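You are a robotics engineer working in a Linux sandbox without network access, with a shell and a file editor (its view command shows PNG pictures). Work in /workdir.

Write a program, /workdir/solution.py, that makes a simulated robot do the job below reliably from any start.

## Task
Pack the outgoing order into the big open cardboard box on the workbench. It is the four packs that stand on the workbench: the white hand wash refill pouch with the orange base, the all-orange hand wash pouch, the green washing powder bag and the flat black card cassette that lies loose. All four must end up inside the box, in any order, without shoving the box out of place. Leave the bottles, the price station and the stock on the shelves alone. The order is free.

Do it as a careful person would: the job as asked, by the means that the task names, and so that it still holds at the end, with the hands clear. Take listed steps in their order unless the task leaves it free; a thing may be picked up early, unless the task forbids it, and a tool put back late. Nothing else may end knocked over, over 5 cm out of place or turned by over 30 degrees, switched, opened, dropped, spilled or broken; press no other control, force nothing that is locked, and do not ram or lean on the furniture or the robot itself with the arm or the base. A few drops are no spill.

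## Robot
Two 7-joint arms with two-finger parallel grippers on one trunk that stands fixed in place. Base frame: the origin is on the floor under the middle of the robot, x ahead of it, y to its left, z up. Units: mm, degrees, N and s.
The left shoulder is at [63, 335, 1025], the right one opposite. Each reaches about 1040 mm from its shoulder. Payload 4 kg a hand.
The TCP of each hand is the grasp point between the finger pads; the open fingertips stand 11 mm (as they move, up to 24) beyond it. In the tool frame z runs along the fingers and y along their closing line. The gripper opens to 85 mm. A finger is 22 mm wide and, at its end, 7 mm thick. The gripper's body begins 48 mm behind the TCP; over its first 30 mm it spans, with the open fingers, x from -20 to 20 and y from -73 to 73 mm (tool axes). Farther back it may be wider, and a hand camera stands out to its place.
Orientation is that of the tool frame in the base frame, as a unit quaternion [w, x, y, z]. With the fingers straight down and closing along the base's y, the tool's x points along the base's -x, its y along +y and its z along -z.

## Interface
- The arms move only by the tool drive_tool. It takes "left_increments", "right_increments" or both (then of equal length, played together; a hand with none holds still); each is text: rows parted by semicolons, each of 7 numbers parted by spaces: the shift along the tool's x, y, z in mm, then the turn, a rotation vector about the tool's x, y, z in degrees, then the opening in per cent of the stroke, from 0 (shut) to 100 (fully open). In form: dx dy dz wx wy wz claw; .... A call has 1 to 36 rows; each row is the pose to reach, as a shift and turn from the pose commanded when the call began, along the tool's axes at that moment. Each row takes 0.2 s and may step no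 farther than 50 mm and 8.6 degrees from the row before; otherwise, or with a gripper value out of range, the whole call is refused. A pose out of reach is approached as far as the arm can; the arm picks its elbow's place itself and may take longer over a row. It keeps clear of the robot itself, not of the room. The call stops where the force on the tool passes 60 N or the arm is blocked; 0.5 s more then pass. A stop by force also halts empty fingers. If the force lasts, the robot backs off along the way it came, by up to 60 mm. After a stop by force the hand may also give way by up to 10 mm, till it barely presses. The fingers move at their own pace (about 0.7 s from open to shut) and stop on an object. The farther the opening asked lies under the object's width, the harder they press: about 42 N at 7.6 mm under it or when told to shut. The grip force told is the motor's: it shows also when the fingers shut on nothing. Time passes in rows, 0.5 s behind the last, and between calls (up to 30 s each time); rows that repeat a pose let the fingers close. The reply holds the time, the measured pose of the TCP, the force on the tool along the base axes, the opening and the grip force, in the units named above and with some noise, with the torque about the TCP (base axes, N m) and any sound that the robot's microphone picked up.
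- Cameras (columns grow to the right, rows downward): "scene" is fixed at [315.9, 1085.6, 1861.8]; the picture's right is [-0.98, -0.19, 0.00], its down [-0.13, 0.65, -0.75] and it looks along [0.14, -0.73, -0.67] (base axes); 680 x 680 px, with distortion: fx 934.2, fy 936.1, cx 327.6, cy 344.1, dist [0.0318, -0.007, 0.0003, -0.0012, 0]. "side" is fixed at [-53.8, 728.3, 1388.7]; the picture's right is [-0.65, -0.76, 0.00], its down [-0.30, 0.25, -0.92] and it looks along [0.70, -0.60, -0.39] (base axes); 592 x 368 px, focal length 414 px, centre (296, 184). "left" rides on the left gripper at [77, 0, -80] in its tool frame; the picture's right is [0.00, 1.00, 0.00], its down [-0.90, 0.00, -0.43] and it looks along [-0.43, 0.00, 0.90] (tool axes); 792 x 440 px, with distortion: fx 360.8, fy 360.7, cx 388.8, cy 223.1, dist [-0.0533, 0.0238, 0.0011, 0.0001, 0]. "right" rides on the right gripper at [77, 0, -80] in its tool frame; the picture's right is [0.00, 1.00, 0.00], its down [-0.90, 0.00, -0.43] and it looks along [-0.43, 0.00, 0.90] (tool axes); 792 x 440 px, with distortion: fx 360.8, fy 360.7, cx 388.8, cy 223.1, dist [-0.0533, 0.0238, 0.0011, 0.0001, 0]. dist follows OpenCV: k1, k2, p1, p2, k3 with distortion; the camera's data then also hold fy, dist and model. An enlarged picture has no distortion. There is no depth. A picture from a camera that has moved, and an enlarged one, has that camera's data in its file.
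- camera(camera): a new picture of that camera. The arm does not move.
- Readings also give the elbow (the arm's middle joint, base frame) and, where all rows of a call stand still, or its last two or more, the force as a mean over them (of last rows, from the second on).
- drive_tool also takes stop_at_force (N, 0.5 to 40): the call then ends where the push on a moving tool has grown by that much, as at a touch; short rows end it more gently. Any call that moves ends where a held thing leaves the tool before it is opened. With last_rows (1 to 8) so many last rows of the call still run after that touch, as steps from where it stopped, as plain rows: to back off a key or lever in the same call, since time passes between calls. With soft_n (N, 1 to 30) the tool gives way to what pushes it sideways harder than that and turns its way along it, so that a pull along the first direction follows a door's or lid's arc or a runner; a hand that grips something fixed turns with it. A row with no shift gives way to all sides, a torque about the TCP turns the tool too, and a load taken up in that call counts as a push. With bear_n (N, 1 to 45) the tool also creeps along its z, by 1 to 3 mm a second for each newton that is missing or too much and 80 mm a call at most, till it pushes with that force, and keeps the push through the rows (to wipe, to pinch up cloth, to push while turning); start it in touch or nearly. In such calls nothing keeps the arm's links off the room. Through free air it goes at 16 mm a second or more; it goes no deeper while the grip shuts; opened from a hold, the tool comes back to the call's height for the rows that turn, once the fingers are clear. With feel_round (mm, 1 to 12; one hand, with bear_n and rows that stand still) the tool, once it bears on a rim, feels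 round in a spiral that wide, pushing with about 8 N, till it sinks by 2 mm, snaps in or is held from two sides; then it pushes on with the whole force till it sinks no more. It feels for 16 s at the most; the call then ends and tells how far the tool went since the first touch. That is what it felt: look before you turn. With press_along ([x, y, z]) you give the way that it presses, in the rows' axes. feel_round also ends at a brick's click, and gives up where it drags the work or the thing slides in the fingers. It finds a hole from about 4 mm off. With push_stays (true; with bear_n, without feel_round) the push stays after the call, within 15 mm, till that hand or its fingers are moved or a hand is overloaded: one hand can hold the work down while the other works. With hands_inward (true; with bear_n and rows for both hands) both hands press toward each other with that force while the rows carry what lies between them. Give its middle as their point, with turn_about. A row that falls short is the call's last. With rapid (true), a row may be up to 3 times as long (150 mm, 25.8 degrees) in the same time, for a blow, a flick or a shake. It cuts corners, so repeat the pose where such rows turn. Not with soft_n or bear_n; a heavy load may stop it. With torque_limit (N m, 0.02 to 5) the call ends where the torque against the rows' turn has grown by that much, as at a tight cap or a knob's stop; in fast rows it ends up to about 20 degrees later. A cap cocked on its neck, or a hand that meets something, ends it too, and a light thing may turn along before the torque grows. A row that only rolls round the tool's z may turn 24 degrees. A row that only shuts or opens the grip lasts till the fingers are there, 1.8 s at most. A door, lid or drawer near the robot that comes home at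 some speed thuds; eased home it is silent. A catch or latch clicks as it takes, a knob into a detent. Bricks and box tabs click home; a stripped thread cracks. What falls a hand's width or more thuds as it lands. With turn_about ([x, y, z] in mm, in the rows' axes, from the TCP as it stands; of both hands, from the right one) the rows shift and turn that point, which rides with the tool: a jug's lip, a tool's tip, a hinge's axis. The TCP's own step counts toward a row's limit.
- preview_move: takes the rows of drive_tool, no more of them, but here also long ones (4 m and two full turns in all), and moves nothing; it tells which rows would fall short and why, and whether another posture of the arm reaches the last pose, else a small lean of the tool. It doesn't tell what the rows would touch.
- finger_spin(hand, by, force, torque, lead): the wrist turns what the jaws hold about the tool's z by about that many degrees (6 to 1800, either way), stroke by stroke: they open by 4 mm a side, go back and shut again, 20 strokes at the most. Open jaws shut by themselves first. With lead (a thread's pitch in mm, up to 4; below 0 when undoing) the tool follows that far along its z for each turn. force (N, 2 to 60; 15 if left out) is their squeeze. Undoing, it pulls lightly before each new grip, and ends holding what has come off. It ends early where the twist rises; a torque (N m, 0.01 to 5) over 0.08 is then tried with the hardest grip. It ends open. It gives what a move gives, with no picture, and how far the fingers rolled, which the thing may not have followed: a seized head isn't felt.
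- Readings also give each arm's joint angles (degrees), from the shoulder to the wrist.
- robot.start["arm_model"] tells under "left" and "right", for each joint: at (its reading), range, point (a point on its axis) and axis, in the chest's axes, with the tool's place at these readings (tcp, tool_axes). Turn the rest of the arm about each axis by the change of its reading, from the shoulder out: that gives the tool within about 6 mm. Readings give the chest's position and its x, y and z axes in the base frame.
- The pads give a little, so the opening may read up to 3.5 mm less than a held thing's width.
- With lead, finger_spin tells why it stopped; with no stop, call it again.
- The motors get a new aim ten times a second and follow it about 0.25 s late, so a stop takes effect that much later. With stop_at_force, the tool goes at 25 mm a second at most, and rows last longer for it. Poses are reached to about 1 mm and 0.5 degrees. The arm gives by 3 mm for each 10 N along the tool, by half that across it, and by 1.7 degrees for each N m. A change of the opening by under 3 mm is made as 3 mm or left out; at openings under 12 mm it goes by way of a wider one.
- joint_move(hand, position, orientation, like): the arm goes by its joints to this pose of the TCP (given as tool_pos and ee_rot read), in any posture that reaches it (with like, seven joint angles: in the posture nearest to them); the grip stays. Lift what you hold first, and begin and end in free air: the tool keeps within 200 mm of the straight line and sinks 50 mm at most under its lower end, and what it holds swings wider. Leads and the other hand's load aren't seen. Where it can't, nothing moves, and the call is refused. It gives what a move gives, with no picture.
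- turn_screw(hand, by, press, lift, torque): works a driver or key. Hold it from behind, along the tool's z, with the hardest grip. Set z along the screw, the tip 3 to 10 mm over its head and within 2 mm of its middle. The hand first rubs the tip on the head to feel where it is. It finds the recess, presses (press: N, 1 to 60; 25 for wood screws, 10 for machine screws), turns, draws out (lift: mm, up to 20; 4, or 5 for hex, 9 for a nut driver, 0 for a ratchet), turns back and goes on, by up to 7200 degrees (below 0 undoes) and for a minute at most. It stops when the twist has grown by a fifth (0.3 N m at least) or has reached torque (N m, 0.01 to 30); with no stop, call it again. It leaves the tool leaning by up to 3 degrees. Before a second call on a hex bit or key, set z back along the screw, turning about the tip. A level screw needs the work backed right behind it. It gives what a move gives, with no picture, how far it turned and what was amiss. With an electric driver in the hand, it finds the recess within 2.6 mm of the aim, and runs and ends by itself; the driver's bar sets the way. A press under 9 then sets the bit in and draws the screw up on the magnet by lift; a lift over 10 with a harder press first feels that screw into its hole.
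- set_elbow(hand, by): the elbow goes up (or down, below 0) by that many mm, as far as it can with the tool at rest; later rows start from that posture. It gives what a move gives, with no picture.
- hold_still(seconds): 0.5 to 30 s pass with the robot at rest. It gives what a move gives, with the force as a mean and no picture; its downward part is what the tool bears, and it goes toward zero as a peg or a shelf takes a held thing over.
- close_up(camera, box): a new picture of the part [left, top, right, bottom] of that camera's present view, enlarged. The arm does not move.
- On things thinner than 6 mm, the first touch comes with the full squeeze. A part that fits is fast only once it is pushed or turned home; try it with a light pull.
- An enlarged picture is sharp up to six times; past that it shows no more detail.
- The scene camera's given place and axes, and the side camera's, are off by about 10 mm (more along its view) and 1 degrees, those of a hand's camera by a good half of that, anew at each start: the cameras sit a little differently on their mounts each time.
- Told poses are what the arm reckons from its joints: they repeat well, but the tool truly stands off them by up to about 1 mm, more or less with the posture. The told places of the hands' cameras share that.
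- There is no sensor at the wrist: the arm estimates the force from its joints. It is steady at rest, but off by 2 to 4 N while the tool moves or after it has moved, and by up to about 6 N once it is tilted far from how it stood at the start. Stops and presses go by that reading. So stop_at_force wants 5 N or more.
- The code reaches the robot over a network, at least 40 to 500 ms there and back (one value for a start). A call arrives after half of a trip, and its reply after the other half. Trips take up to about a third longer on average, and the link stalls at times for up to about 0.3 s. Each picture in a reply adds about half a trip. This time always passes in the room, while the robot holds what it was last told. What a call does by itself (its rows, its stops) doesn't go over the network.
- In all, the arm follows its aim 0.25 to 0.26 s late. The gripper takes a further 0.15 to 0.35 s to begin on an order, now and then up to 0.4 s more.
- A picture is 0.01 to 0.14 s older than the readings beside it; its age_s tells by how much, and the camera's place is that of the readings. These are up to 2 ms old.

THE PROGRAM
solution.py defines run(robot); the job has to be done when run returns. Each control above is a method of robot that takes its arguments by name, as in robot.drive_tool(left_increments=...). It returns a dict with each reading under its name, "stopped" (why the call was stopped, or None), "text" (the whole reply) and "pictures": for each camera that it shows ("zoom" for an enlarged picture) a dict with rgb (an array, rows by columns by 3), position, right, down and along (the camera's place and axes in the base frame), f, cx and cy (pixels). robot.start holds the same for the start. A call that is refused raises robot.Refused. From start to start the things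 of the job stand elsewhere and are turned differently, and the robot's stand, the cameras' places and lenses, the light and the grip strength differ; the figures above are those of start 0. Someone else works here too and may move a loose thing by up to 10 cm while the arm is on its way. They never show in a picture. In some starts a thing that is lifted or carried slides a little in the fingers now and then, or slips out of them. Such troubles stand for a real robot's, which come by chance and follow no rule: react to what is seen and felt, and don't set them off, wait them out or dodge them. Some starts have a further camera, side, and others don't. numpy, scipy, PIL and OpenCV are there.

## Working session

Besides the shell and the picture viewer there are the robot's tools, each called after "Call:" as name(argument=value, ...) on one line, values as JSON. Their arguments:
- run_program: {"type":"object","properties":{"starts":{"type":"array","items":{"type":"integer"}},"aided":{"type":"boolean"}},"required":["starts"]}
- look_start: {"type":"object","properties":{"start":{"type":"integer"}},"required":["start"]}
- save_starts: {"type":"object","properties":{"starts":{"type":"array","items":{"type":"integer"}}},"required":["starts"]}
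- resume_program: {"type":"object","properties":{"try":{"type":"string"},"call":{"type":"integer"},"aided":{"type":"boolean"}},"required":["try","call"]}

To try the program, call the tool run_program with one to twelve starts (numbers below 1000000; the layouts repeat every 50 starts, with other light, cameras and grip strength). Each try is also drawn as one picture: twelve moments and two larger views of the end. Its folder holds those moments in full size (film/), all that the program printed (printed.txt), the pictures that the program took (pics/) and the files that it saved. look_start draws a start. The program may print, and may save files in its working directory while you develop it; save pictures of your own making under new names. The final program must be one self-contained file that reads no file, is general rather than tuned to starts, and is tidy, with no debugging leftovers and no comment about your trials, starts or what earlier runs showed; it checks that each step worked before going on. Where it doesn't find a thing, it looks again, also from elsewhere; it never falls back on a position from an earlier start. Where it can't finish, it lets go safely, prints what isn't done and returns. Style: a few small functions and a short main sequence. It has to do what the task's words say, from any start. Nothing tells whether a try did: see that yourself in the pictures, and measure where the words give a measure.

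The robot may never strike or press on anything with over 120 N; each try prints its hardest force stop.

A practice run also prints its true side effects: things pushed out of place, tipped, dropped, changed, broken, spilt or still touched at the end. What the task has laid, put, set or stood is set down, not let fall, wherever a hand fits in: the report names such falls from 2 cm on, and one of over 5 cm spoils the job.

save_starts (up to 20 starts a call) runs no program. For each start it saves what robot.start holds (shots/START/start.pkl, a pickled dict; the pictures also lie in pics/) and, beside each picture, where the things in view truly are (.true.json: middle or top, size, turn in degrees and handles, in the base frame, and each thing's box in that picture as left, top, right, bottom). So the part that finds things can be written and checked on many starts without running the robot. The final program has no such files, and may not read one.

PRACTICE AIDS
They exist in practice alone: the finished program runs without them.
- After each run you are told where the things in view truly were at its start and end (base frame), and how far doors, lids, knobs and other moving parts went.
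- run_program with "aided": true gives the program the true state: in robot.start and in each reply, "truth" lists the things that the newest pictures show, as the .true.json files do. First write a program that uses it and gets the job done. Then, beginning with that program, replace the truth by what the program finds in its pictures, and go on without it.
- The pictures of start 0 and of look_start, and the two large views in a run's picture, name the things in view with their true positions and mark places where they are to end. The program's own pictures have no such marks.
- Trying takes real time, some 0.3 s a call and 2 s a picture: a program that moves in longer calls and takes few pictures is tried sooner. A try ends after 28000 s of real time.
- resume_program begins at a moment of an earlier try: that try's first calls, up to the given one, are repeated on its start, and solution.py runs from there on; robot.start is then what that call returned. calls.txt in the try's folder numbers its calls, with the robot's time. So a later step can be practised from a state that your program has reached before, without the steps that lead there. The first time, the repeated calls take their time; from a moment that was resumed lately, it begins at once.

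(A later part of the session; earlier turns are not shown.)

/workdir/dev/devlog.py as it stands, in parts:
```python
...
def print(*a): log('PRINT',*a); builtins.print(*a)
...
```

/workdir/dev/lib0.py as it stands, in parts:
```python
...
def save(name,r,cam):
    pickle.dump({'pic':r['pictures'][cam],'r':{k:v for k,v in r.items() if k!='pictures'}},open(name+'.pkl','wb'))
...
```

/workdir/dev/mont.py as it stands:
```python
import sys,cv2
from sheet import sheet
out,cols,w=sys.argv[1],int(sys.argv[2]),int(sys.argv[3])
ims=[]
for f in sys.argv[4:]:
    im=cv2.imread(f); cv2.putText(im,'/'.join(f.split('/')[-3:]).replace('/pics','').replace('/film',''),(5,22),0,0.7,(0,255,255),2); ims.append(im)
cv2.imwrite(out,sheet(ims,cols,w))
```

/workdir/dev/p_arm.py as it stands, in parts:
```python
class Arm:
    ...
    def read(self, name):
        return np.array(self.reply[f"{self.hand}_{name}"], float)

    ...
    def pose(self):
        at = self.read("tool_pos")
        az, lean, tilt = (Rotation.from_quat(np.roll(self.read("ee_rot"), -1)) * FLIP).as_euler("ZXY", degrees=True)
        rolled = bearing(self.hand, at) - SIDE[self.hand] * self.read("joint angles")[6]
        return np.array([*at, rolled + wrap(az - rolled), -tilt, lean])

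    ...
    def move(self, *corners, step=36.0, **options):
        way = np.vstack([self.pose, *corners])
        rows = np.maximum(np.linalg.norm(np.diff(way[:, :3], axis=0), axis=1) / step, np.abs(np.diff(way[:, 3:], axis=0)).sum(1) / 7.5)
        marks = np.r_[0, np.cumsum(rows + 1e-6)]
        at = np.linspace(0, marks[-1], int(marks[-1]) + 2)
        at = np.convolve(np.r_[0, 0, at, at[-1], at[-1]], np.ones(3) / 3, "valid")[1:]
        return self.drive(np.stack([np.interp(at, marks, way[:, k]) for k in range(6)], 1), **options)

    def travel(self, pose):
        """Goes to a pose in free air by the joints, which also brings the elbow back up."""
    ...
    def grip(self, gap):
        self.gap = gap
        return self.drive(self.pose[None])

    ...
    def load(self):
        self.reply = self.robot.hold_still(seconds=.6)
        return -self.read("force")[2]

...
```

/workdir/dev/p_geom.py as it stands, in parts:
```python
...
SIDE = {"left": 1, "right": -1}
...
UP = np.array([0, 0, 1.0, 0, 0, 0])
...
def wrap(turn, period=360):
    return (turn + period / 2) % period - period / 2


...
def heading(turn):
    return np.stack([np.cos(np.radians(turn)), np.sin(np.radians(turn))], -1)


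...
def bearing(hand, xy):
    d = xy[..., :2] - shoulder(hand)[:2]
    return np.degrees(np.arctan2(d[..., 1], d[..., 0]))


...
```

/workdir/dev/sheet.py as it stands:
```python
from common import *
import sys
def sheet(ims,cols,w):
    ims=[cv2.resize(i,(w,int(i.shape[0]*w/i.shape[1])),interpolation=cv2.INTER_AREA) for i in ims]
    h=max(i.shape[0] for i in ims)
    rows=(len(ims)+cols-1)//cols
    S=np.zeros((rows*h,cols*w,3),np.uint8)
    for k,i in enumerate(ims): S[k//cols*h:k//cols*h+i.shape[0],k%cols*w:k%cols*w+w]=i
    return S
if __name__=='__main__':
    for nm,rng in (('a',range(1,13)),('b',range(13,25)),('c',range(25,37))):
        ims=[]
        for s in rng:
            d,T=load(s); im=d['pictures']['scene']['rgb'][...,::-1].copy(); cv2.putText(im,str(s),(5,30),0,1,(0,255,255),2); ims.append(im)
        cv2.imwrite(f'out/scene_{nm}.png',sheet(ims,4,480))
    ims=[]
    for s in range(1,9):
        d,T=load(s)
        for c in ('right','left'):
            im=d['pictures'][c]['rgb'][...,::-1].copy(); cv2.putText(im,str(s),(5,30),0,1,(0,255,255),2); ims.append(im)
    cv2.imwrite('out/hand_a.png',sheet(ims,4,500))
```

View /workdir/dev/out/m.png

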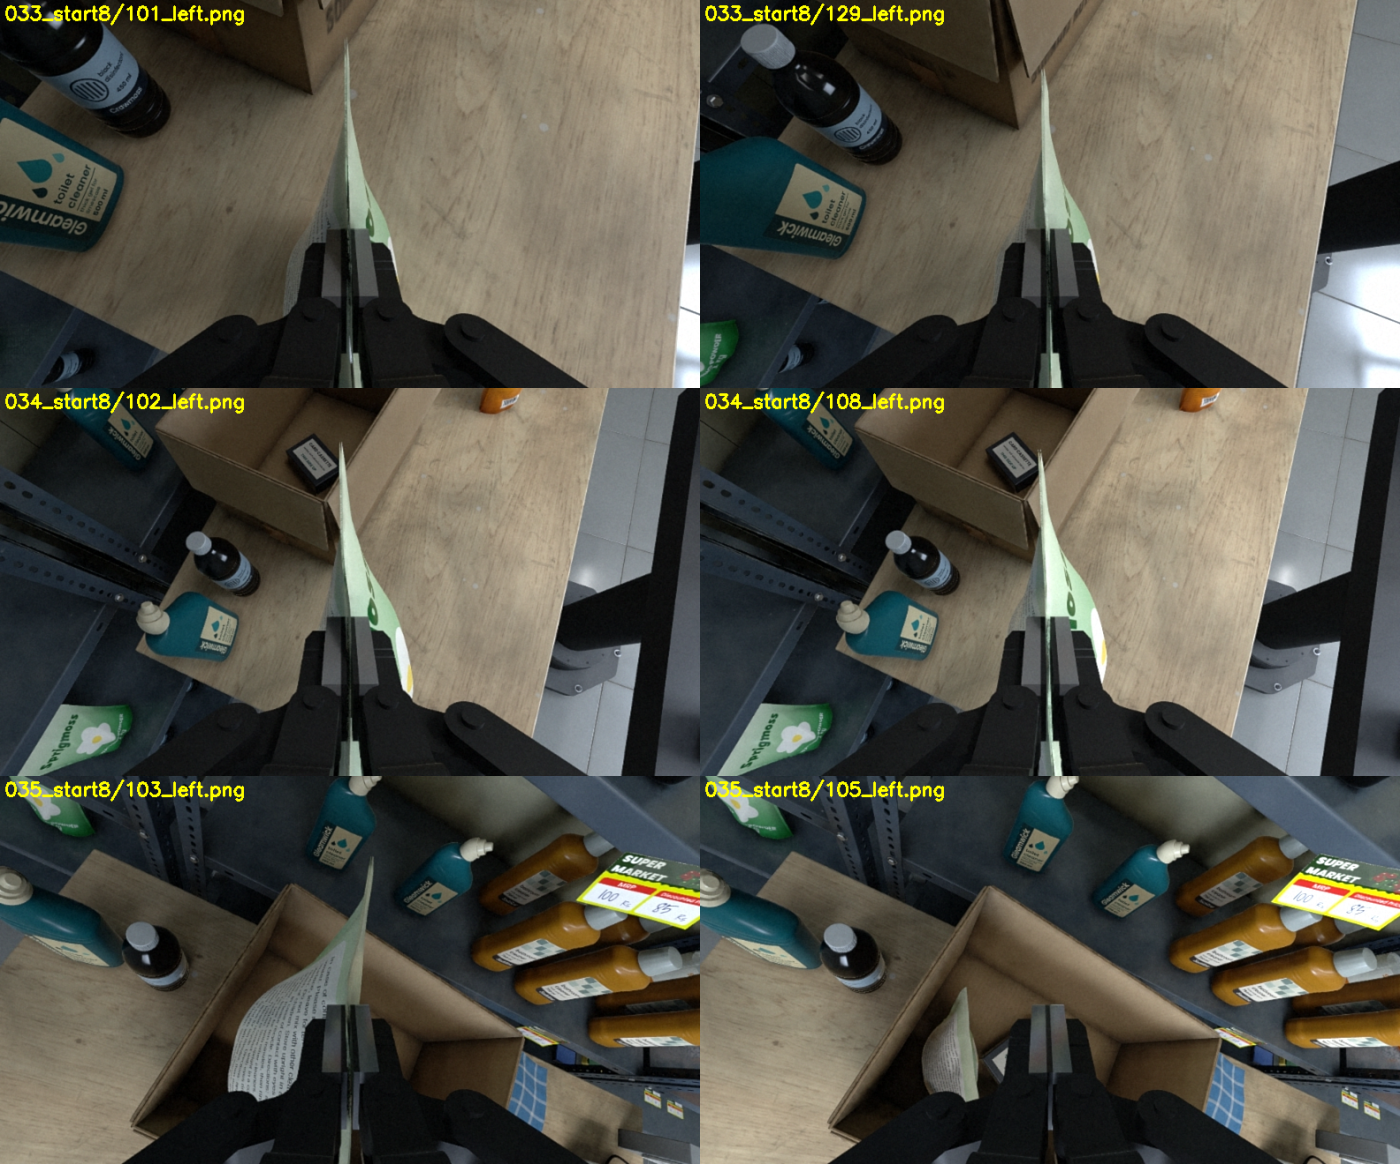

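```bash
cd /workdir/dev; cat e8.py | head -120; ls ../runs/025_start*/ | head -20; head -40 ../runs/025_start$(ls -d ../runs/025_* | head -1 | sed 's/.*start//')/log.txt | cut -c1-200
```

```text
ORDER='tilt twist lean slide side shake'.split()
@guard
def run(robot):
    hand=min(SIDE,key=lambda h:robot.start[h+'_tool_pos'][2])
    a=Arm(robot,hand); a.gap=45; show(a,'st')
    D=a.pose-38*UP; az=D[3]
    for s in ORDER:
        a.move(D,step=12)
        if s=='twist': a.move(D+[0,0,0,25,0,0],D+[0,0,0,-25,0,0],D)
        if s=='tilt': a.move(D+[0,0,0,0,15,0],D+[0,0,0,0,-25,0],D)
        if s=='lean': a.move(D+[0,0,0,0,0,20],D+[0,0,0,0,0,-20],D)
        if s=='deep': a.move(D-28*UP,step=10); show(a,'pushed')
        if s=='slide': a.move(D+np.r_[heading(az)*25,0,0,0,0],D-np.r_[heading(az)*25,0,0,0,0],D,step=15)
        if s=='side': a.move(D+np.r_[heading(az+90)*20,0,0,0,0],D-np.r_[heading(az+90)*20,0,0,0,0],D,step=15)
        if s=='shake': a.drive(np.array([D+(30+10*(-1)**k)*UP for k in range(8)]+[D+30*UP]))
        a.move(D+38*UP,step=12); look(a); print(s,a.read('force'),tr('green'))
        if a.read('force')[2]>-4: break
../runs/025_start11/:
calls.txt
film
film.png
log.txt
pics
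printed.txt
solution.py

../runs/025_start12/:
calls.txt
film
film.png
log.txt
pics
printed.txt
solution.py

../runs/025_start13/:
calls.txt
CYC 30 12.0 8 gf 37.7 w 2.2 1.4 rel 21 F 1 
CYC 30 12.0 8 gf 36.9 w 1.4 1.4 rel 13 F -1 
CYC 22 25.0 -1 gf 37.8 w 2.2 1.4 rel 10 F 0 
CYC 22 25.0 -1 gf 37.5 w 1.4 1.4 rel 2 F 0 SNAG -10 5 -11 1
CYC 30 12.0 8 gf 11.2 w 7.2 6.8 rel 19 F -1 
CYC 22 12.0 -1 gf 37.6 w 1.4 2.2 rel 12 F 2 
CYC 36 12.0 -1 gf 40.0 w 3.6 1.4 rel 22 F -1 
CYC 22 12.0 -1 gf 37.6 w 1.4 1.4 rel -3 F 1 
CYC 22 12.0 8 gf 37.2 w 1.4 1.4 rel 6 F -2 
CYC 22 12.0 -1 gf 54.2 w 13.7 1.4 rel 7 F -2 
CYC 30 12.0 8 gf 37.6 w 1.4 1.4 rel 15 F 1 
CYC 36 12.0 -1 gf 40.9 w 4.3 1.4 rel 24 F -1 
CYC 22 25.0 8 gf 37.9 w 2.2 1.4 rel 18 F -2 
CYC 22 25.0 8 gf 38.0 w 2.2 1.4 rel 3 F 0 
CYC 36 12.0 -1 gf 38.4 w 2.2 1.4 rel 19 F 0 
CYC 22 25.0 -1 gf 37.3 w 1.4 1.4 rel 6 F -1 
```

```bash
cd /workdir/dev; cat e7.py; python - <<'E'
import glob,re,numpy as np
for d in sorted(glob.glob('/workdir/runs/025_*')):
    L=[l.split() for l in open(d+'/log.txt') if l.startswith('CYC')]
    if not L: continue
    gf=np.median([float(l[5]) for l in L])
    print(d[-7:],f'gf {gf:.0f}',' '.join(f"{int(l[1])-int(l[10])}{'*' if 'SNAG' in l else ''}" for l in L))
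E
```

```text
@guard
def run(robot):
    note(robot.start)
    rng=np.random.default_rng(int(abs(robot.start['left_tool_pos'][0]*10)))
    a=Arm(robot,'left')
    a.move(np.array([500,450,1320,10,38,0.])); look(a)
    g=true_pose('green'); home=g.copy()
    for cyc in range(16):
        depth=rng.choice([22,30,36]); tilt=rng.choice([12.,25]) if depth<35 else 12.
        out=bearing('left',g); az=out+wrap(g[2]-out,180)
        lean=12*heading(out-az)[1]
        along=rng.uniform(-8,8); slack=rng.choice([-1,8])
        G=np.r_[g[:2]+along*heading(az),980-depth,az,tilt,lean]; G[:2]-=heading(az+90)*lean*.45
        a.gap=60
        a.move(G+75*UP,G,step=25); f0=a.read('force')[2]; a.grip(0); w=a.read('width'); gf=a.read('gripper_force')
        D=G.copy(); D[:2]+=home[:2]-g[:2]
        S=G+120*UP+[-60,0,0,20,4,0]; 
        ok=a.move(G+50*UP,S,S+[0,-20,0,-40,-8,0],S,D+50*UP,step=25)
        if not ok:
            print('CYC',depth,tilt,'gf',gf,'LOST',a.reply['stopped']); a.gap=60; a.move(G+120*UP); look(a)
        else:
            look(a); t=tr('green'); rel=t['centre'][2]+110-a.pose[2]; w2=a.read('width')
            D[2]=a.pose[2]-(t['centre'][2]-870)-slack
            a.move(D,step=10); a.grip(45); a.move(D+(38+slack)*UP,step=12); F=a.read('force')[2]-f0
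            tried=[]
            while F<-4.5 and len(tried)<6:
                tried.append(round(F))
                a.move(D-(28-slack)*UP,step=10); tried.append(round(a.read('force')[2]-f0))
                a.move(D+(38+slack)*UP,step=12); F=a.read('force')[2]-f0
            print('CYC',depth,tilt,slack,'gf',gf,'w',w,w2,'rel',round(rel),'F',round(F),'SNAG' if tried else '',*tried)
            if F<-5: return
            a.move(D+110*UP); look(a)
        t=TRUTH[NAMES['green']]
        if abs(t['centre'][2]-870)>6: print('FELL',tr('green')); return
        n=true_pose('green'); g=np.where(np.isnan(n),g,n)
start11 gf 38 9 17 12 20* 11 10 14 25 16 15 15 12 4 19 17 16
start12 gf 24 9 6 12 14 17 6 4 15 8 4 16 16 16 10 7 13
start13 gf 18 7 8 7 11* 14 5 13 2 5 13 5 7 6 5 3 5Traceback (most recent call last):
  File "<stdin>", line 5, in <module>
ValueError: could not convert string to float: 'LOST'
```

```bash
cd /workdir/dev; python - <<'E'
import glob,re,numpy as np
rows=[]
for d in sorted(glob.glob('/workdir/runs/025_*')):
    A=[l.split() for l in open(d+'/log.txt') if l.startswith('CYC')]
    L=[l for l in A if 'LOST' not in l]
    if not L: continue
    gf=np.median([float(l[5]) for l in L])
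    print(d[-7:],f'gf {gf:.0f}',' '.join(f"{int(l[1])-int(l[10])}{'*' if 'SNAG' in l else ''}" if 'LOST' not in l else f'LOST@{i}:'+'/'.join(l[1:5]) for i,l in enumerate(A)))
    rows+=[(int(l[1]),float(l[2]),float(l[5]),float(l[7]),int(l[1])-int(l[10]),'SNAG' in l) for l in L]
r=np.array(rows,float)
for dep in (22,30,36):
  for t in (12,25):
    m=(r[:,0]==dep)&(r[:,1]==t)
    if m.any(): print(dep,t,m.sum(),'sink mean',r[m,4].mean().round(1),'max',r[m,4].max(),'w',r[m,3].mean().round(1),'snag',r[m,5].sum())
E
```

```text
start11 gf 38 9 17 12 20* 11 10 14 25 16 15 15 12 4 19 17 16
start12 gf 24 9 6 12 14 17 6 4 15 8 4 16 16 16 10 7 13
start13 gf 18 7 8 7 11* 14 5 13 2 5 13 5 7 6 5 3 5
start16 gf 19 11 10 14 5 22 2 8* 8 11 6 4 LOST@11:22/25.0/gf/19.0 8 6 6 10
start20 gf 26 -2 12 22 LOST@3:22/25.0/gf/26.1 44 18* 11 9 9 14 10 LOST@11:30/25.0/gf/26.7 22 55 5 12
start24 gf 35 10 9 5 7 6 12 1 11* 6 11 7* 8 12* 9 7 12
_start4 gf 33 22 12 14 17 12 11 7 10 11 LOST@9:30/25.0/gf/33.8 8 9 18 45 15 14
_start5 gf 29 32 12 12 13 13 6 14 11 14 5 15 24 8 15 6 11
_start6 gf 39 14 13 20 9* 12 16 25*
_start8 gf 27 14 15 18 13 14 12 10 8 7 8 7 18 7 21 5* 3
22 12 19 sink mean 13.4 max 32.0 w 2.4 snag 1.0
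22 25 29 sink mean 13.1 max 55.0 w 2.0 snag 2.0
30 12 27 sink mean 11.6 max 45.0 w 2.5 snag 0.0
30 25 17 sink mean 8.2 max 18.0 w 2.5 snag 3.0
36 12 55 sink mean 12.1 max 44.0 w 4.6 snag 4.0
```

```bash
cd /workdir/dev; cat > x1.py <<'E'
def run(robot):
    np.set_printoptions(precision=1,suppress=True)
    arm=Arm(robot,'left'); arm.gap=45
    def rep(tag):
        r=robot.camera(camera='left')
        robot.close_up(camera='left',box=[260,200,530,440])
        t=[t for t in r['truth'] if t['name']=='washing powder bag']
        print(tag,arm.reply['time_s'],arm.pose,np.array(t[0]['centre'])-arm.pose[:3] if t else None,arm.read('width'),arm.read('force'))
    rep('start')
    p=arm.pose
    arm.move(p+25*UP,step=6); rep('up')
    arm.move(p-25*UP,step=6); rep('down')
E
cat p_geom.py p_see.py p_plan.py p_arm.py x1.py > ../solution.py
```

```text
(no output)
```

Call:
resume_program(try="031_start5", call=57, aided=true)

```text
start 5: the program ran to its end; ended at 173 s after 8 calls; force stops 0; side effects: powder is still touched; picture: runs/036_start5/film.png
truly, at the start (base frame, mm): card cassette middle [446.0, 403.0, 775.0], turned 53.0 degrees; open cardboard box middle [810.0, 41.0, 880.0], turned 145.0 degrees; sandal hand wash pouch middle [481.0, -309.0, 872.0], turned 143.0 degrees; washing powder bag middle [620.0, 498.0, 870.0], turned 95.0 degrees; hand wash refill pouch middle [751.0, -395.0, 872.0], turned 75.0 degrees
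truly, at the end (base frame, mm): card cassette middle [837.0, 96.0, 781.0], turned -9.0 degrees; open cardboard box middle [810.0, 41.0, 880.0], turned 145.0 degrees; sandal hand wash pouch middle [481.0, -309.0, 872.0], turned 143.0 degrees; washing powder bag middle [765.0, 29.0, 873.0]; hand wash refill pouch middle [751.0, -395.0, 872.0], turned 75.0 degrees; small toilet cleaner price card middle [1097.0, 101.0, 801.0], turned -90.0 degrees; bottle cap middle [920.0, 370.0, 942.0], turned -110.0 degrees; disinfectant price card middle [1096.0, -57.0, 1183.0], turned -90.0 degrees; disinfectant bottle middle [920.0, 370.0, 853.0], turned -110.0 degrees
truly, parts that move: price station power key slides from 0 (shut) to 2 (open) mm: -0 at the start, -0 to -0 on the way, -0 at the end
start 167.9 [759.   13.4 984.9  -2.6  34.6 -15.3] [  12.     7.6 -106.9] 44.9 [ 1.6  0.5 -5.6]
up 170.1 [ 761.3   12.7 1006.3   -2.7   34.4  -15.6] [   7.7   17.3 -110.3] 44.9 [  1.4   0.6 -10.2]
down 172.8 [759.3  12.6 975.4  -2.9  35.5 -15. ] [   5.7   16.4 -102.4] 44.9 [0.4 3.9 7.7]
```

```bash
cd /workdir/dev; R=../runs; ls $R/036_start5/pics/*.png; python mont.py out/m.png 3 520 $R/036_start5/pics/*left.png $R/036_start5/pics/*zoom*.png
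```

```text
../runs/036_start5/pics/076_left.png
../runs/036_start5/pics/077_zoom.png
../runs/036_start5/pics/079_left.png
../runs/036_start5/pics/080_zoom.png
../runs/036_start5/pics/082_left.png
../runs/036_start5/pics/083_zoom.png
```

View /workdir/dev/out/m.png

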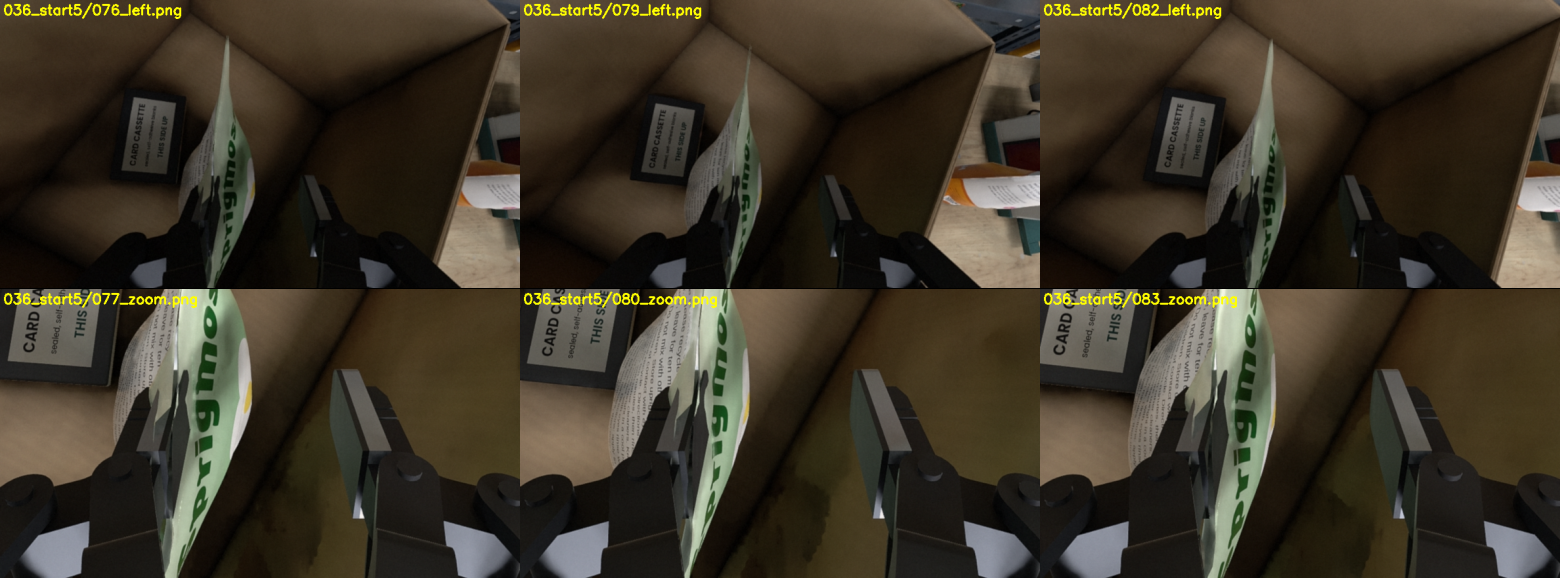

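```bash
cd /workdir/dev; cat > xlib.py <<'E'


import traceback, builtins
np.set_printoptions(precision=1,suppress=True,linewidth=200)
NAMES={'cassette':'card cassette','white':'hand wash refill pouch','orange':'sandal hand wash pouch','green':'washing powder bag','box':'open cardboard box'}
TRUTH={}
def log(*a):
    with open('log.txt','a') as f: builtins.print(*a,file=f)
def see(a):
    r=a.robot.camera(camera=a.hand)
    for t in r.get('truth') or []: TRUTH[t['name']]=t
def tr(n):
    t=TRUTH[NAMES[n]]; return np.r_[t['centre'],t.get('yaw',np.nan)]
def guard(f):
    def g(robot):
        for t in robot.start.get('truth') or []: TRUTH[t['name']]=t
        try: f(robot)
        except Exception: log('CRASH',traceback.format_exc())
    return g
E
cat > x2.py <<'E'
@guard
def run(robot):
    rng=np.random.default_rng(int(abs(robot.start['left_tool_pos'][0]*10)))
    a=Arm(robot,'left')
    a.travel(np.array([500,450,1320,10,38,0.])); see(a)
    g=tr('green')[[0,1,3]]; home=g.copy()
    for cyc,ask in enumerate([12,10,8,7,6,5,4,3,2,1]*2):
        depth=[34,42][cyc//10]; tilt=5.
        out=bearing('left',g); az=out+wrap(g[2]-out,180)
        G=np.r_[g[:2],980-depth,az,tilt,0]
        a.gap=60
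        a.move(G+75*UP,G,step=25); a.grip(ask); w=a.read('width'); gf=a.read('gripper_force')
        ok=a.move(G+25*UP,step=8); load=a.load(); see(a); sink=a.pose[2]-G[2]-(tr('green')[2]-870)
        log('CYC',depth,ask,'gf',gf,a.read('gripper_force'),'w',w,a.read('width'),'load',load,'sink',round(sink),ok)
        a.move(G+max(sink,0)*UP,step=10); a.grip(45); a.move(G-15*UP,G+75*UP,step=12); see(a)
        if abs(tr('green')[2]-870)>6: log('FELL/SNAG',tr('green')); return
        g[:2]=tr('green')[:2]
E
cat p_geom.py p_see.py p_plan.py p_arm.py xlib.py x2.py > ../solution.py
```

```text
(no output)
```

Call:
run_program(starts=[11,13], aided=true)

```text
start 11: the program ran to its end; ended at 267 s after 182 calls; force stops 0; side effects: none; picture: runs/037_start11/film.png
truly, at the start (base frame, mm): card cassette middle [495.0, 254.0, 775.0], turned -106.0 degrees; open cardboard box middle [790.0, -15.0, 880.0], turned -11.0 degrees; sandal hand wash pouch middle [563.0, -397.0, 872.0], turned 158.0 degrees; washing powder bag middle [712.0, 386.0, 870.0], turned 76.0 degrees; hand wash refill pouch middle [782.0, -390.0, 872.0], turned -116.0 degrees
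truly, at the end (base frame, mm): card cassette middle [495.0, 254.0, 775.0], turned -106.0 degrees; open cardboard box middle [790.0, -15.0, 880.0], turned -11.0 degrees; sandal hand wash pouch middle [563.0, -397.0, 872.0], turned 158.0 degrees; washing powder bag middle [750.0, 407.0, 868.0]; hand wash refill pouch middle [782.0, -390.0, 872.0], turned -116.0 degrees; bottle cap middle [959.0, 486.0, 970.0], turned -80.0 degrees; bottle cap middle [970.0, 370.0, 942.0], turned -110.0 degrees; toilet cleaner bottle middle [960.0, 480.0, 861.0], turned -80.0 degrees; disinfectant bottle middle [970.0, 370.0, 853.0], turned -110.0 degrees; left workbench drawer middle [632.0, 275.0, 638.0], slid to 0.0 (shut 0.0, open 475.0)
truly, parts that move: left workbench drawer slides from 0 (shut) to 475 (open) mm: 0 at the start, 0 to 0 on the way, 0 at the end

start 13: the program ran to its end; ended at 263 s after 182 calls; force stops 0; side effects: none; picture: runs/037_start13/film.png
truly, at the start (base frame, mm): card cassette middle [485.0, 456.0, 775.0], turned 177.0 degrees; open cardboard box middle [587.0, 94.0, 880.0], turned 22.0 degrees; sandal hand wash pouch middle [629.0, -208.0, 872.0], turned -173.0 degrees; washing powder bag middle [668.0, 438.0, 870.0], turned -124.0 degrees; hand wash refill pouch middle [509.0, -402.0, 872.0], turned 119.0 degrees
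truly, at the end (base frame, mm): card cassette middle [467.0, 454.0, 775.0], turned 168.0 degrees; open cardboard box middle [587.0, 94.0, 880.0], turned 22.0 degrees; sandal hand wash pouch middle [629.0, -208.0, 872.0], turned -173.0 degrees; washing powder bag middle [567.0, 428.0, 869.0]; hand wash refill pouch middle [509.0, -402.0, 872.0], turned 119.0 degrees; bottle cap middle [959.0, 486.0, 970.0], turned -80.0 degrees; bottle cap middle [970.0, 370.0, 942.0], turned -110.0 degrees; left workbench drawer middle [632.0, 275.0, 638.0], slid to 0.0 (shut 0.0, open 475.0); toilet cleaner bottle middle [960.0, 480.0, 861.0], turned -80.0 degrees; disinfectant bottle middle [970.0, 370.0, 853.0], turned -110.0 degrees
truly, parts that move: left workbench drawer slides from 0 (shut) to 475 (open) mm: 0 at the start, 0 to 0 on the way, 0 at the end
```

```bash
cd /workdir/runs; paste 037_start11/log.txt 037_start13/log.txt
```

```text
CYC 34 12 gf 9.5 0.1 w 14.0 11.5 load -1.5 sink 26 False	CYC 34 12 gf 9.8 0.4 w 15.2 10.4 load -1.0 sink 27 True
CYC 34 10 gf 12.9 0.4 w 11.9 10.1 load -1.5 sink 27 False	CYC 34 10 gf 9.8 0.1 w 13.2 10.0 load -0.4 sink 27 False
CYC 34 8 gf 13.3 7.3 w 10.4 9.4 load 9.8 sink 8 True	CYC 34 8 gf 11.5 9.5 w 8.4 8.0 load 10.9 sink 9 True
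CYC 34 7 gf 16.8 11.8 w 7.9 6.8 load 9.8 sink 8 True	CYC 34 7 gf 11.0 8.1 w 10.8 8.8 load 10.1 sink 8 True
CYC 34 6 gf 18.4 30.5 w 7.9 1.4 load 10.4 sink 7 True	CYC 34 6 gf 0.0 8.9 w 14.8 8.0 load 10.4 sink 9 True
CYC 34 5 gf 18.6 13.1 w 7.2 6.1 load 8.7 sink 7 True	CYC 34 5 gf 12.8 10.9 w 11.6 6.8 load 11.6 sink 9 True
CYC 34 4 gf 26.1 23.1 w 4.3 1.4 load 8.6 sink 9 True	CYC 34 4 gf 12.1 10.6 w 10.0 6.8 load 10.2 sink 9 True
CYC 34 3 gf 30.4 30.6 w 1.1 1.4 load 9.2 sink 8 True	CYC 34 3 gf 15.4 12.0 w 10.4 6.4 load 10.1 sink 9 True
CYC 34 2 gf 0.1 0.1 w 1.4 1.4 load -1.7 sink 28 True	CYC 34 2 gf 13.9 14.0 w 9.6 5.6 load 10.4 sink 9 True
CYC 34 1 gf 32.3 32.3 w 0.0 0.0 load -5.2 sink 34 True	CYC 34 1 gf 20.5 17.8 w 6.8 3.6 load 10.0 sink 6 True
CYC 42 12 gf 0.0 0.7 w 12.2 13.0 load -7.7 sink 34 True	CYC 42 12 gf 12.2 12.4 w 15.6 15.6 load 8.9 sink 2 True
CYC 42 10 gf 0.2 0.7 w 10.1 10.1 load -6.9 sink 34 True	CYC 42 10 gf 15.4 13.9 w 14.0 14.8 load 9.8 sink 2 True
CYC 42 8 gf 0.1 0.1 w 7.6 7.6 load -7.3 sink 34 True	CYC 42 8 gf 12.8 13.1 w 14.8 14.8 load 10.7 sink 3 True
CYC 42 7 gf 0.6 0.5 w 7.9 8.3 load -7.5 sink 36 True	CYC 42 7 gf 15.6 14.3 w 13.6 13.2 load 10.4 sink 4 True
CYC 42 6 gf 0.1 0.2 w 6.1 5.8 load -7.0 sink 34 True	CYC 42 6 gf 15.9 15.4 w 13.2 12.8 load 9.9 sink 3 True
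CYC 42 5 gf 1.5 2.3 w 1.4 2.2 load -6.6 sink 32 True	CYC 42 5 gf 16.0 16.0 w 13.6 13.6 load 9.9 sink 3 True
CYC 42 4 gf 4.2 3.6 w 2.2 1.4 load -6.6 sink 33 True	CYC 42 4 gf 17.4 16.6 w 12.8 12.8 load 10.2 sink 2 True
CYC 42 3 gf 0.0 0.0 w 4.0 3.6 load -1.8 sink 30 True	CYC 42 3 gf 18.1 18.2 w 12.4 12.4 load 10.4 sink 2 True
CYC 42 2 gf 0.1 0.0 w 2.9 2.2 load -2.8 sink 29 True	CYC 42 2 gf 20.7 19.8 w 11.6 11.2 load 10.8 sink 3 True
CYC 42 1 gf 33.1 33.0 w 0.0 0.0 load -1.7 sink 28 True	CYC 42 1 gf 20.9 20.9 w 11.2 10.4 load 10.6 sink 3 True
```

```bash
cd /workdir/dev; cat > x3.py <<'E'
NAME='green'; HAND='left'; TOP=980; MID=870; N=30
def params(rng):
    return dict(depth=rng.choice([38,42,46,50]),tilt=rng.choice([0,10,20]),ask=rng.choice([0,0,5,8]),lean=rng.choice([0,12,25]))
@guard
def run(robot):
    rng=np.random.default_rng(int(abs(robot.start['left_tool_pos'][0]*10))+SEED)
    a=Arm(robot,HAND)
    a.travel(np.array([500,450,1320,10,38,0.])*a.mirror); see(a)
    g=tr(NAME)[[0,1,3]]; home=g.copy()
    a.grip(0); log('STRENGTH',a.read('gripper_force')); a.grip(85)
    for cyc in range(N):
        P=params(rng); depth,tilt,ask,lean=(P[k] for k in('depth','tilt','ask','lean'))
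        out=bearing(HAND,g); az=out+wrap(g[2]-out,180)
        G=np.r_[g[:2]+rng.uniform(-5,5)*heading(az)+rng.uniform(-3,3)*heading(az+90),TOP-depth,az,tilt,0]
        a.gap=60
        if cyc%5==0: a.travel(G+150*UP)
        a.move(G+85*UP,step=25); f0=a.read('force')[2]; a.move(G,step=12); push=a.read('force')[2]-f0
        a.grip(ask); w=[a.read('width')]; gf=[a.read('gripper_force')]
        D=G.copy(); D[:2]+=home[:2]-g[:2]
        S=G+150*UP+[-60,0,0,30,0,lean*np.sign(heading(out-az)[1])]
        ok=a.move(G+50*UP,S,step=25); w+=[a.read('width')]; gf+=[a.read('gripper_force')]
        ok=ok and a.move(S+[0,-60*SIDE[HAND],0,-60,0,0],S,step=25) and a.move(D+60*UP,step=15)
        head=['CYC',depth,tilt,ask,lean,'push',round(push),'gf',*gf,a.read('gripper_force'),'w',*w,a.read('width')]
        see(a); sink=a.pose[2]-G[2]-(tr(NAME)[2]-MID)
        if not ok or sink>55:
            log(*head,'LOST',round(sink),a.reply['stopped']); a.gap=60; a.move(G+150*UP); see(a)
        else:
            D[2]=G[2]+sink-rng.choice([0,4])
            a.move(D,step=10); a.grip(45); a.move(D+20*UP,step=10); F=a.read('force')[2]-f0
            tried=[]
            while F<-4.5 and len(tried)<8:
                tried.append(round(F))
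                a.move(D-28*UP,step=10)
                if len(tried)>2: a.move(D,D+[0,0,0,0,20,0],D-[0,0,0,0,20,0],D)
                a.move(D+20*UP,step=10); F=a.read('force')[2]-f0
            log(*head,'sink',round(sink),'SNAG' if tried else '',*tried)
            if F<-5: return
            a.move(D+110*UP); see(a)
        if abs(tr(NAME)[2]-MID)>6: log('FELL',tr(NAME)); return
        g[:2]=tr(NAME)[:2]
SEED=0
E
cat p_geom.py p_see.py p_plan.py p_arm.py xlib.py x3.py > ../solution.py
cat > cy.py <<'E'
import sys,glob,numpy as np
R=[]
for run in sys.argv[1:]:
  for d in sorted(glob.glob(f'/workdir/runs/{run}_*')):
    S=0;n=0
    for l in open(d+'/log.txt'):
        t=l.split()
        if t[0]=='STRENGTH': S=float(t[1])
        elif t[0]=='CYC':
            n+=1
            R.append([S,*map(float,t[1:5]),float(t[6]),*map(float,t[8:11]),*map(float,t[12:15]),float(t[16]),'LOST' in t,'SNAG' in t])
            if 'LOST' in t or 'SNAG' in t: print('  ',d[-7:],n,l.strip()[:150])
        else: print('  ',d[-7:],l.strip()[:150])
    print(d[-11:],'strength',S,'cycles',n)
R=np.array(R,float); np.save('out/cy.npy',R)
cols=dict(S=0,depth=1,tilt=2,ask=3,lean=4)
def tab(*keys):
    print(keys,'n push gf0 gf2 w0 w2 collapsed sink(mean,max) lost snag')
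    K=R[:,[cols[k] for k in keys]]
    for u in np.unique(K,axis=0):
        m=(K==u).all(1); r=R[m]; h=r[r[:,13]==0]
        if len(h): print(u,len(r),*[f'{v:.0f}' for v in (r[:,5].mean(),r[:,6].mean(),h[:,8].mean(),r[:,9].mean(),h[:,11].mean(),(h[:,11]<3).sum(),h[:,12].mean(),h[:,12].max(),r[:,13].sum(),r[:,14].sum())])
tab('ask','depth'); tab('tilt','depth'); tab('lean'); tab('S')
E
```

```text
(no output)
```

Call:
run_program(starts=[11,6,24,5], aided=true)

```text
start 11: the program ran to its end; ended at 693 s after 341 calls; force stops 0; side effects: powder is still touched; picture: runs/038_start11/film.png
truly, at the start (base frame, mm): card cassette middle [495.0, 254.0, 775.0], turned -106.0 degrees; open cardboard box middle [790.0, -15.0, 880.0], turned -11.0 degrees; sandal hand wash pouch middle [563.0, -397.0, 872.0], turned 158.0 degrees; washing powder bag middle [712.0, 386.0, 870.0], turned 76.0 degrees; hand wash refill pouch middle [782.0, -390.0, 872.0], turned -116.0 degrees
truly, at the end (base frame, mm): card cassette middle [495.0, 254.0, 775.0], turned -106.0 degrees; open cardboard box middle [790.0, -15.0, 880.0], turned -11.0 degrees; sandal hand wash pouch middle [563.0, -397.0, 872.0], turned 158.0 degrees; washing powder bag middle [761.0, 387.0, 939.0]; hand wash refill pouch middle [782.0, -390.0, 872.0], turned -116.0 degrees; bottle cap middle [959.0, 486.0, 970.0], turned -80.0 degrees; bottle cap middle [970.0, 370.0, 942.0], turned -110.0 degrees; disinfectant bottle middle [970.0, 370.0, 853.0], turned -110.0 degrees; toilet cleaner bottle middle [960.0, 480.0, 861.0], turned -80.0 degrees; left workbench drawer middle [632.0, 275.0, 638.0], slid to 0.0 (shut 0.0, open 475.0)
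truly, parts that move: left workbench drawer slides from 0 (shut) to 475 (open) mm: 0 at the start, 0 to 0 on the way, 0 at the end

start 6: the program ran to its end; ended at 218 s after 100 calls; force stops 0; side effects: powder is still touched; picture: runs/038_start6/film.png
truly, at the start (base frame, mm): card cassette middle [456.0, 290.0, 775.0], turned -36.0 degrees; open cardboard box middle [785.0, 60.0, 880.0], turned -114.0 degrees; sandal hand wash pouch middle [427.0, -189.0, 872.0], turned 136.0 degrees; washing powder bag middle [669.0, 506.0, 870.0], turned 159.0 degrees; hand wash refill pouch middle [731.0, -352.0, 872.0], turned 57.0 degrees
truly, at the end (base frame, mm): card cassette middle [456.0, 290.0, 775.0], turned -36.0 degrees; open cardboard box middle [785.0, 60.0, 880.0], turned -114.0 degrees; sandal hand wash pouch middle [427.0, -189.0, 872.0], turned 136.0 degrees; washing powder bag middle [669.0, 532.0, 988.0]; hand wash refill pouch middle [731.0, -352.0, 872.0], turned 57.0 degrees; bottle cap middle [909.0, 486.0, 970.0], turned -80.0 degrees; bottle cap middle [920.0, 370.0, 942.0], turned -110.0 degrees; toilet cleaner bottle middle [910.0, 480.0, 861.0], turned -80.0 degrees; disinfectant bottle middle [920.0, 370.0, 853.0], turned -110.0 degrees

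start 24: the program ran to its end; ended at 762 s after 377 calls; force stops 0; side effects: none; picture: runs/038_start24/film.png
truly, at the start (base frame, mm): card cassette middle [499.0, 223.0, 775.0], turned -75.0 degrees; open cardboard box middle [912.0, 29.0, 880.0], turned -157.0 degrees; sandal hand wash pouch middle [510.0, -260.0, 872.0], turned -179.0 degrees; washing powder bag middle [706.0, 439.0, 870.0], turned -42.0 degrees; hand wash refill pouch middle [596.0, -384.0, 872.0], turned 134.0 degrees
truly, at the end (base frame, mm): card cassette middle [499.0, 223.0, 775.0], turned -75.0 degrees; open cardboard box middle [912.0, 29.0, 880.0], turned -157.0 degrees; sandal hand wash pouch middle [510.0, -260.0, 872.0], turned -179.0 degrees; washing powder bag middle [705.0, 432.0, 869.0]; hand wash refill pouch middle [596.0, -384.0, 872.0], turned 134.0 degrees; bottle cap middle [1009.0, 486.0, 970.0], turned -80.0 degrees; bottle cap middle [1020.0, 370.0, 942.0], turned -110.0 degrees; toilet cleaner bottle middle [1010.0, 480.0, 861.0], turned -80.0 degrees; disinfectant bottle middle [1020.0, 370.0, 853.0], turned -110.0 degrees; left workbench drawer middle [682.0, 275.0, 638.0], slid to 0.0 (shut 0.0, open 475.0)
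truly, parts that move: left workbench drawer slides from 0 (shut) to 475 (open) mm: 0 at the start, 0 to 0 on the way, 0 at the end

start 5: the program ran to its end; ended at 398 s after 202 calls; force stops 0; side effects: powder on the floor; powder was dropped, not set down; washing powder bag was let fall 83 cm into its place; picture: runs/038_start5/film.png
truly, at the start (base frame, mm): card cassette middle [446.0, 403.0, 775.0], turned 53.0 degrees; open cardboard box middle [810.0, 41.0, 880.0], turned 145.0 degrees; sandal hand wash pouch middle [481.0, -309.0, 872.0], turned 143.0 degrees; washing powder bag middle [620.0, 498.0, 870.0], turned 95.0 degrees; hand wash refill pouch middle [751.0, -395.0, 872.0], turned 75.0 degrees
truly, at the end (base frame, mm): card cassette middle [446.0, 403.0, 775.0], turned 53.0 degrees; open cardboard box middle [810.0, 41.0, 880.0], turned 145.0 degrees; sandal hand wash pouch middle [481.0, -309.0, 872.0], turned 143.0 degrees; washing powder bag middle [642.0, 503.0, 966.0]; hand wash refill pouch middle [751.0, -395.0, 872.0], turned 75.0 degrees; bottle cap middle [909.0, 486.0, 970.0], turned -80.0 degrees; bottle cap middle [920.0, 370.0, 942.0], turned -110.0 degrees; toilet cleaner bottle middle [910.0, 480.0, 861.0], turned -80.0 degrees; disinfectant bottle middle [920.0, 370.0, 853.0], turned -110.0 degrees
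```

```bash
cd /workdir/dev; python cy.py 038
```

```text
   start11 9 CYC 38 20 8 12 push 0 gf 11.4 10.0 0.1 w 10.1 9.7 7.6 LOST 64 stopped in row 10 (left hand): the held thing left the tool; the commanded pose is now t
   start11 18 CYC 42 20 8 12 push 2 gf 15.2 14.2 1.1 w 10.1 10.1 7.9 sink 31 SNAG -10
   start11 22 CYC 42 10 8 0 push 0 gf 15.4 14.9 0.1 w 10.1 10.1 7.6 LOST 61 None
   start11 25 CYC 38 20 8 25 push 0 gf 13.2 9.7 0.0 w 8.3 10.1 7.6 LOST 66 stopped in row 10 (left hand): the held thing left the tool; the commanded pose is now th
   start11 28 CYC 42 10 8 12 push 1 gf 20.5 6.1 0.1 w 11.5 9.4 7.6 LOST 36 stopped in row 9 (left hand): the held thing left the tool; the commanded pose is now the
   start11 FELL [762. 386. 939.  nan]
038_start11 strength 23.4 cycles 28
038_start24 strength 32.3 cycles 30
   _start5 2 CYC 38 10 0 0 push 2 gf 32.3 31.9 27.9 w 4.8 4.8 1.6 sink 13 SNAG -9 -9 -10
   _start5 12 CYC 42 20 0 12 push 0 gf 32.4 33.4 29.5 w 4.3 5.2 2.9 sink 10 SNAG -6
   _start5 13 CYC 38 20 8 12 push -2 gf 11.6 11.1 0.5 w 10.8 10.8 7.6 sink 31 SNAG -12
   _start5 15 CYC 38 20 0 25 push -1 gf 31.6 27.9 28.4 w 4.3 1.6 1.6 sink 17 SNAG -8
   _start5 FELL [645. 501. 966.  nan]
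/038_start5 strength 24.7 cycles 15
   _start6 8 CYC 38 10 8 25 push 0 gf 15.1 11.9 0.3 w 10.4 9.7 8.0 LOST 38 stopped in row 10 (left hand): the held thing left the tool; the commanded pose is now t
   _start6 FELL [670. 538. 989.  nan]
/038_start6 strength 32.0 cycles 8
('ask', 'depth') n push gf0 gf2 w0 w2 collapsed sink(mean,max) lost snag
[ 0. 38.] 9 0 37 34 4 2 9 14 20 0 2
[ 0. 42.] 10 0 37 35 4 2 8 12 21 0 1
[ 0. 46.] 12 0 38 35 6 3 6 6 22 0 0
[ 0. 50.] 14 1 40 38 6 4 5 7 20 0 0
[ 5. 38.] 4 -0 18 8 9 6 0 18 22 0 0
[ 5. 42.] 8 0 21 15 9 8 0 12 25 0 0
[ 5. 46.] 6 0 24 23 9 9 0 6 10 0 0
[ 5. 50.] 3 0 27 23 9 9 0 8 10 0 0
[ 8. 38.] 6 -0 13 6 10 8 0 19 31 3 1
[ 8. 42.] 7 0 16 9 11 9 0 15 31 2 1
[ 8. 46.] 2 2 18 16 11 10 0 7 8 0 0
('tilt', 'depth') n push gf0 gf2 w0 w2 collapsed sink(mean,max) lost snag
[ 0. 38.] 6 0 28 22 7 5 3 16 22 0 0
[ 0. 42.] 3 0 28 23 6 4 2 12 15 0 0
[ 0. 46.] 8 -0 33 32 8 6 2 6 14 0 0
[ 0. 50.] 4 0 39 38 5 3 2 9 20 0 0
[10. 38.] 4 0 26 25 7 4 2 16 20 1 1
[10. 42.] 10 0 26 24 8 6 2 10 18 2 0
[10. 46.] 8 1 32 30 7 6 2 3 7 0 0
[10. 50.] 6 2 39 36 7 5 2 6 9 0 0
[20. 38.] 9 -0 24 22 7 4 4 17 31 2 2
[20. 42.] 12 0 26 21 7 6 4 14 31 0 2
[20. 46.] 4 2 28 24 8 6 2 13 22 0 0
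[20. 50.] 7 0 35 34 6 6 1 8 10 0 0
('lean',) n push gf0 gf2 w0 w2 collapsed sink(mean,max) lost snag
[0.] 21 1 33 31 6 5 9 8 20 1 1
[12.] 31 0 29 27 7 5 13 12 31 2 3
[25.] 29 0 28 25 7 6 6 10 25 2 1
('S',) n push gf0 gf2 w0 w2 collapsed sink(mean,max) lost snag
[23.4] 28 0 29 27 7 5 11 14 31 4 1
[24.7] 15 -0 26 22 8 6 6 12 31 0 4
[32.] 8 1 36 35 6 3 3 11 20 1 0
[32.3] 30 1 31 29 7 6 8 7 17 0 0
```

```bash
cd /workdir/dev; python - <<'E'
s=open('x3.py').read()
s=s.replace("dict(depth=rng.choice([38,42,46,50]),tilt=rng.choice([0,10,20]),ask=rng.choice([0,0,5,8]),lean=rng.choice([0,12,25]))","dict(depth=rng.choice([46,50,54,58]),tilt=rng.choice([10,20,30,40]),ask=rng.choice([0,0,3]),lean=rng.choice([0,12,25]))")
s=s.replace("SEED=0","SEED=1")
open('x3.py','w').write(s)
E
cat p_geom.py p_see.py p_plan.py p_arm.py xlib.py x3.py > ../solution.py
```

```text
(no output)
```

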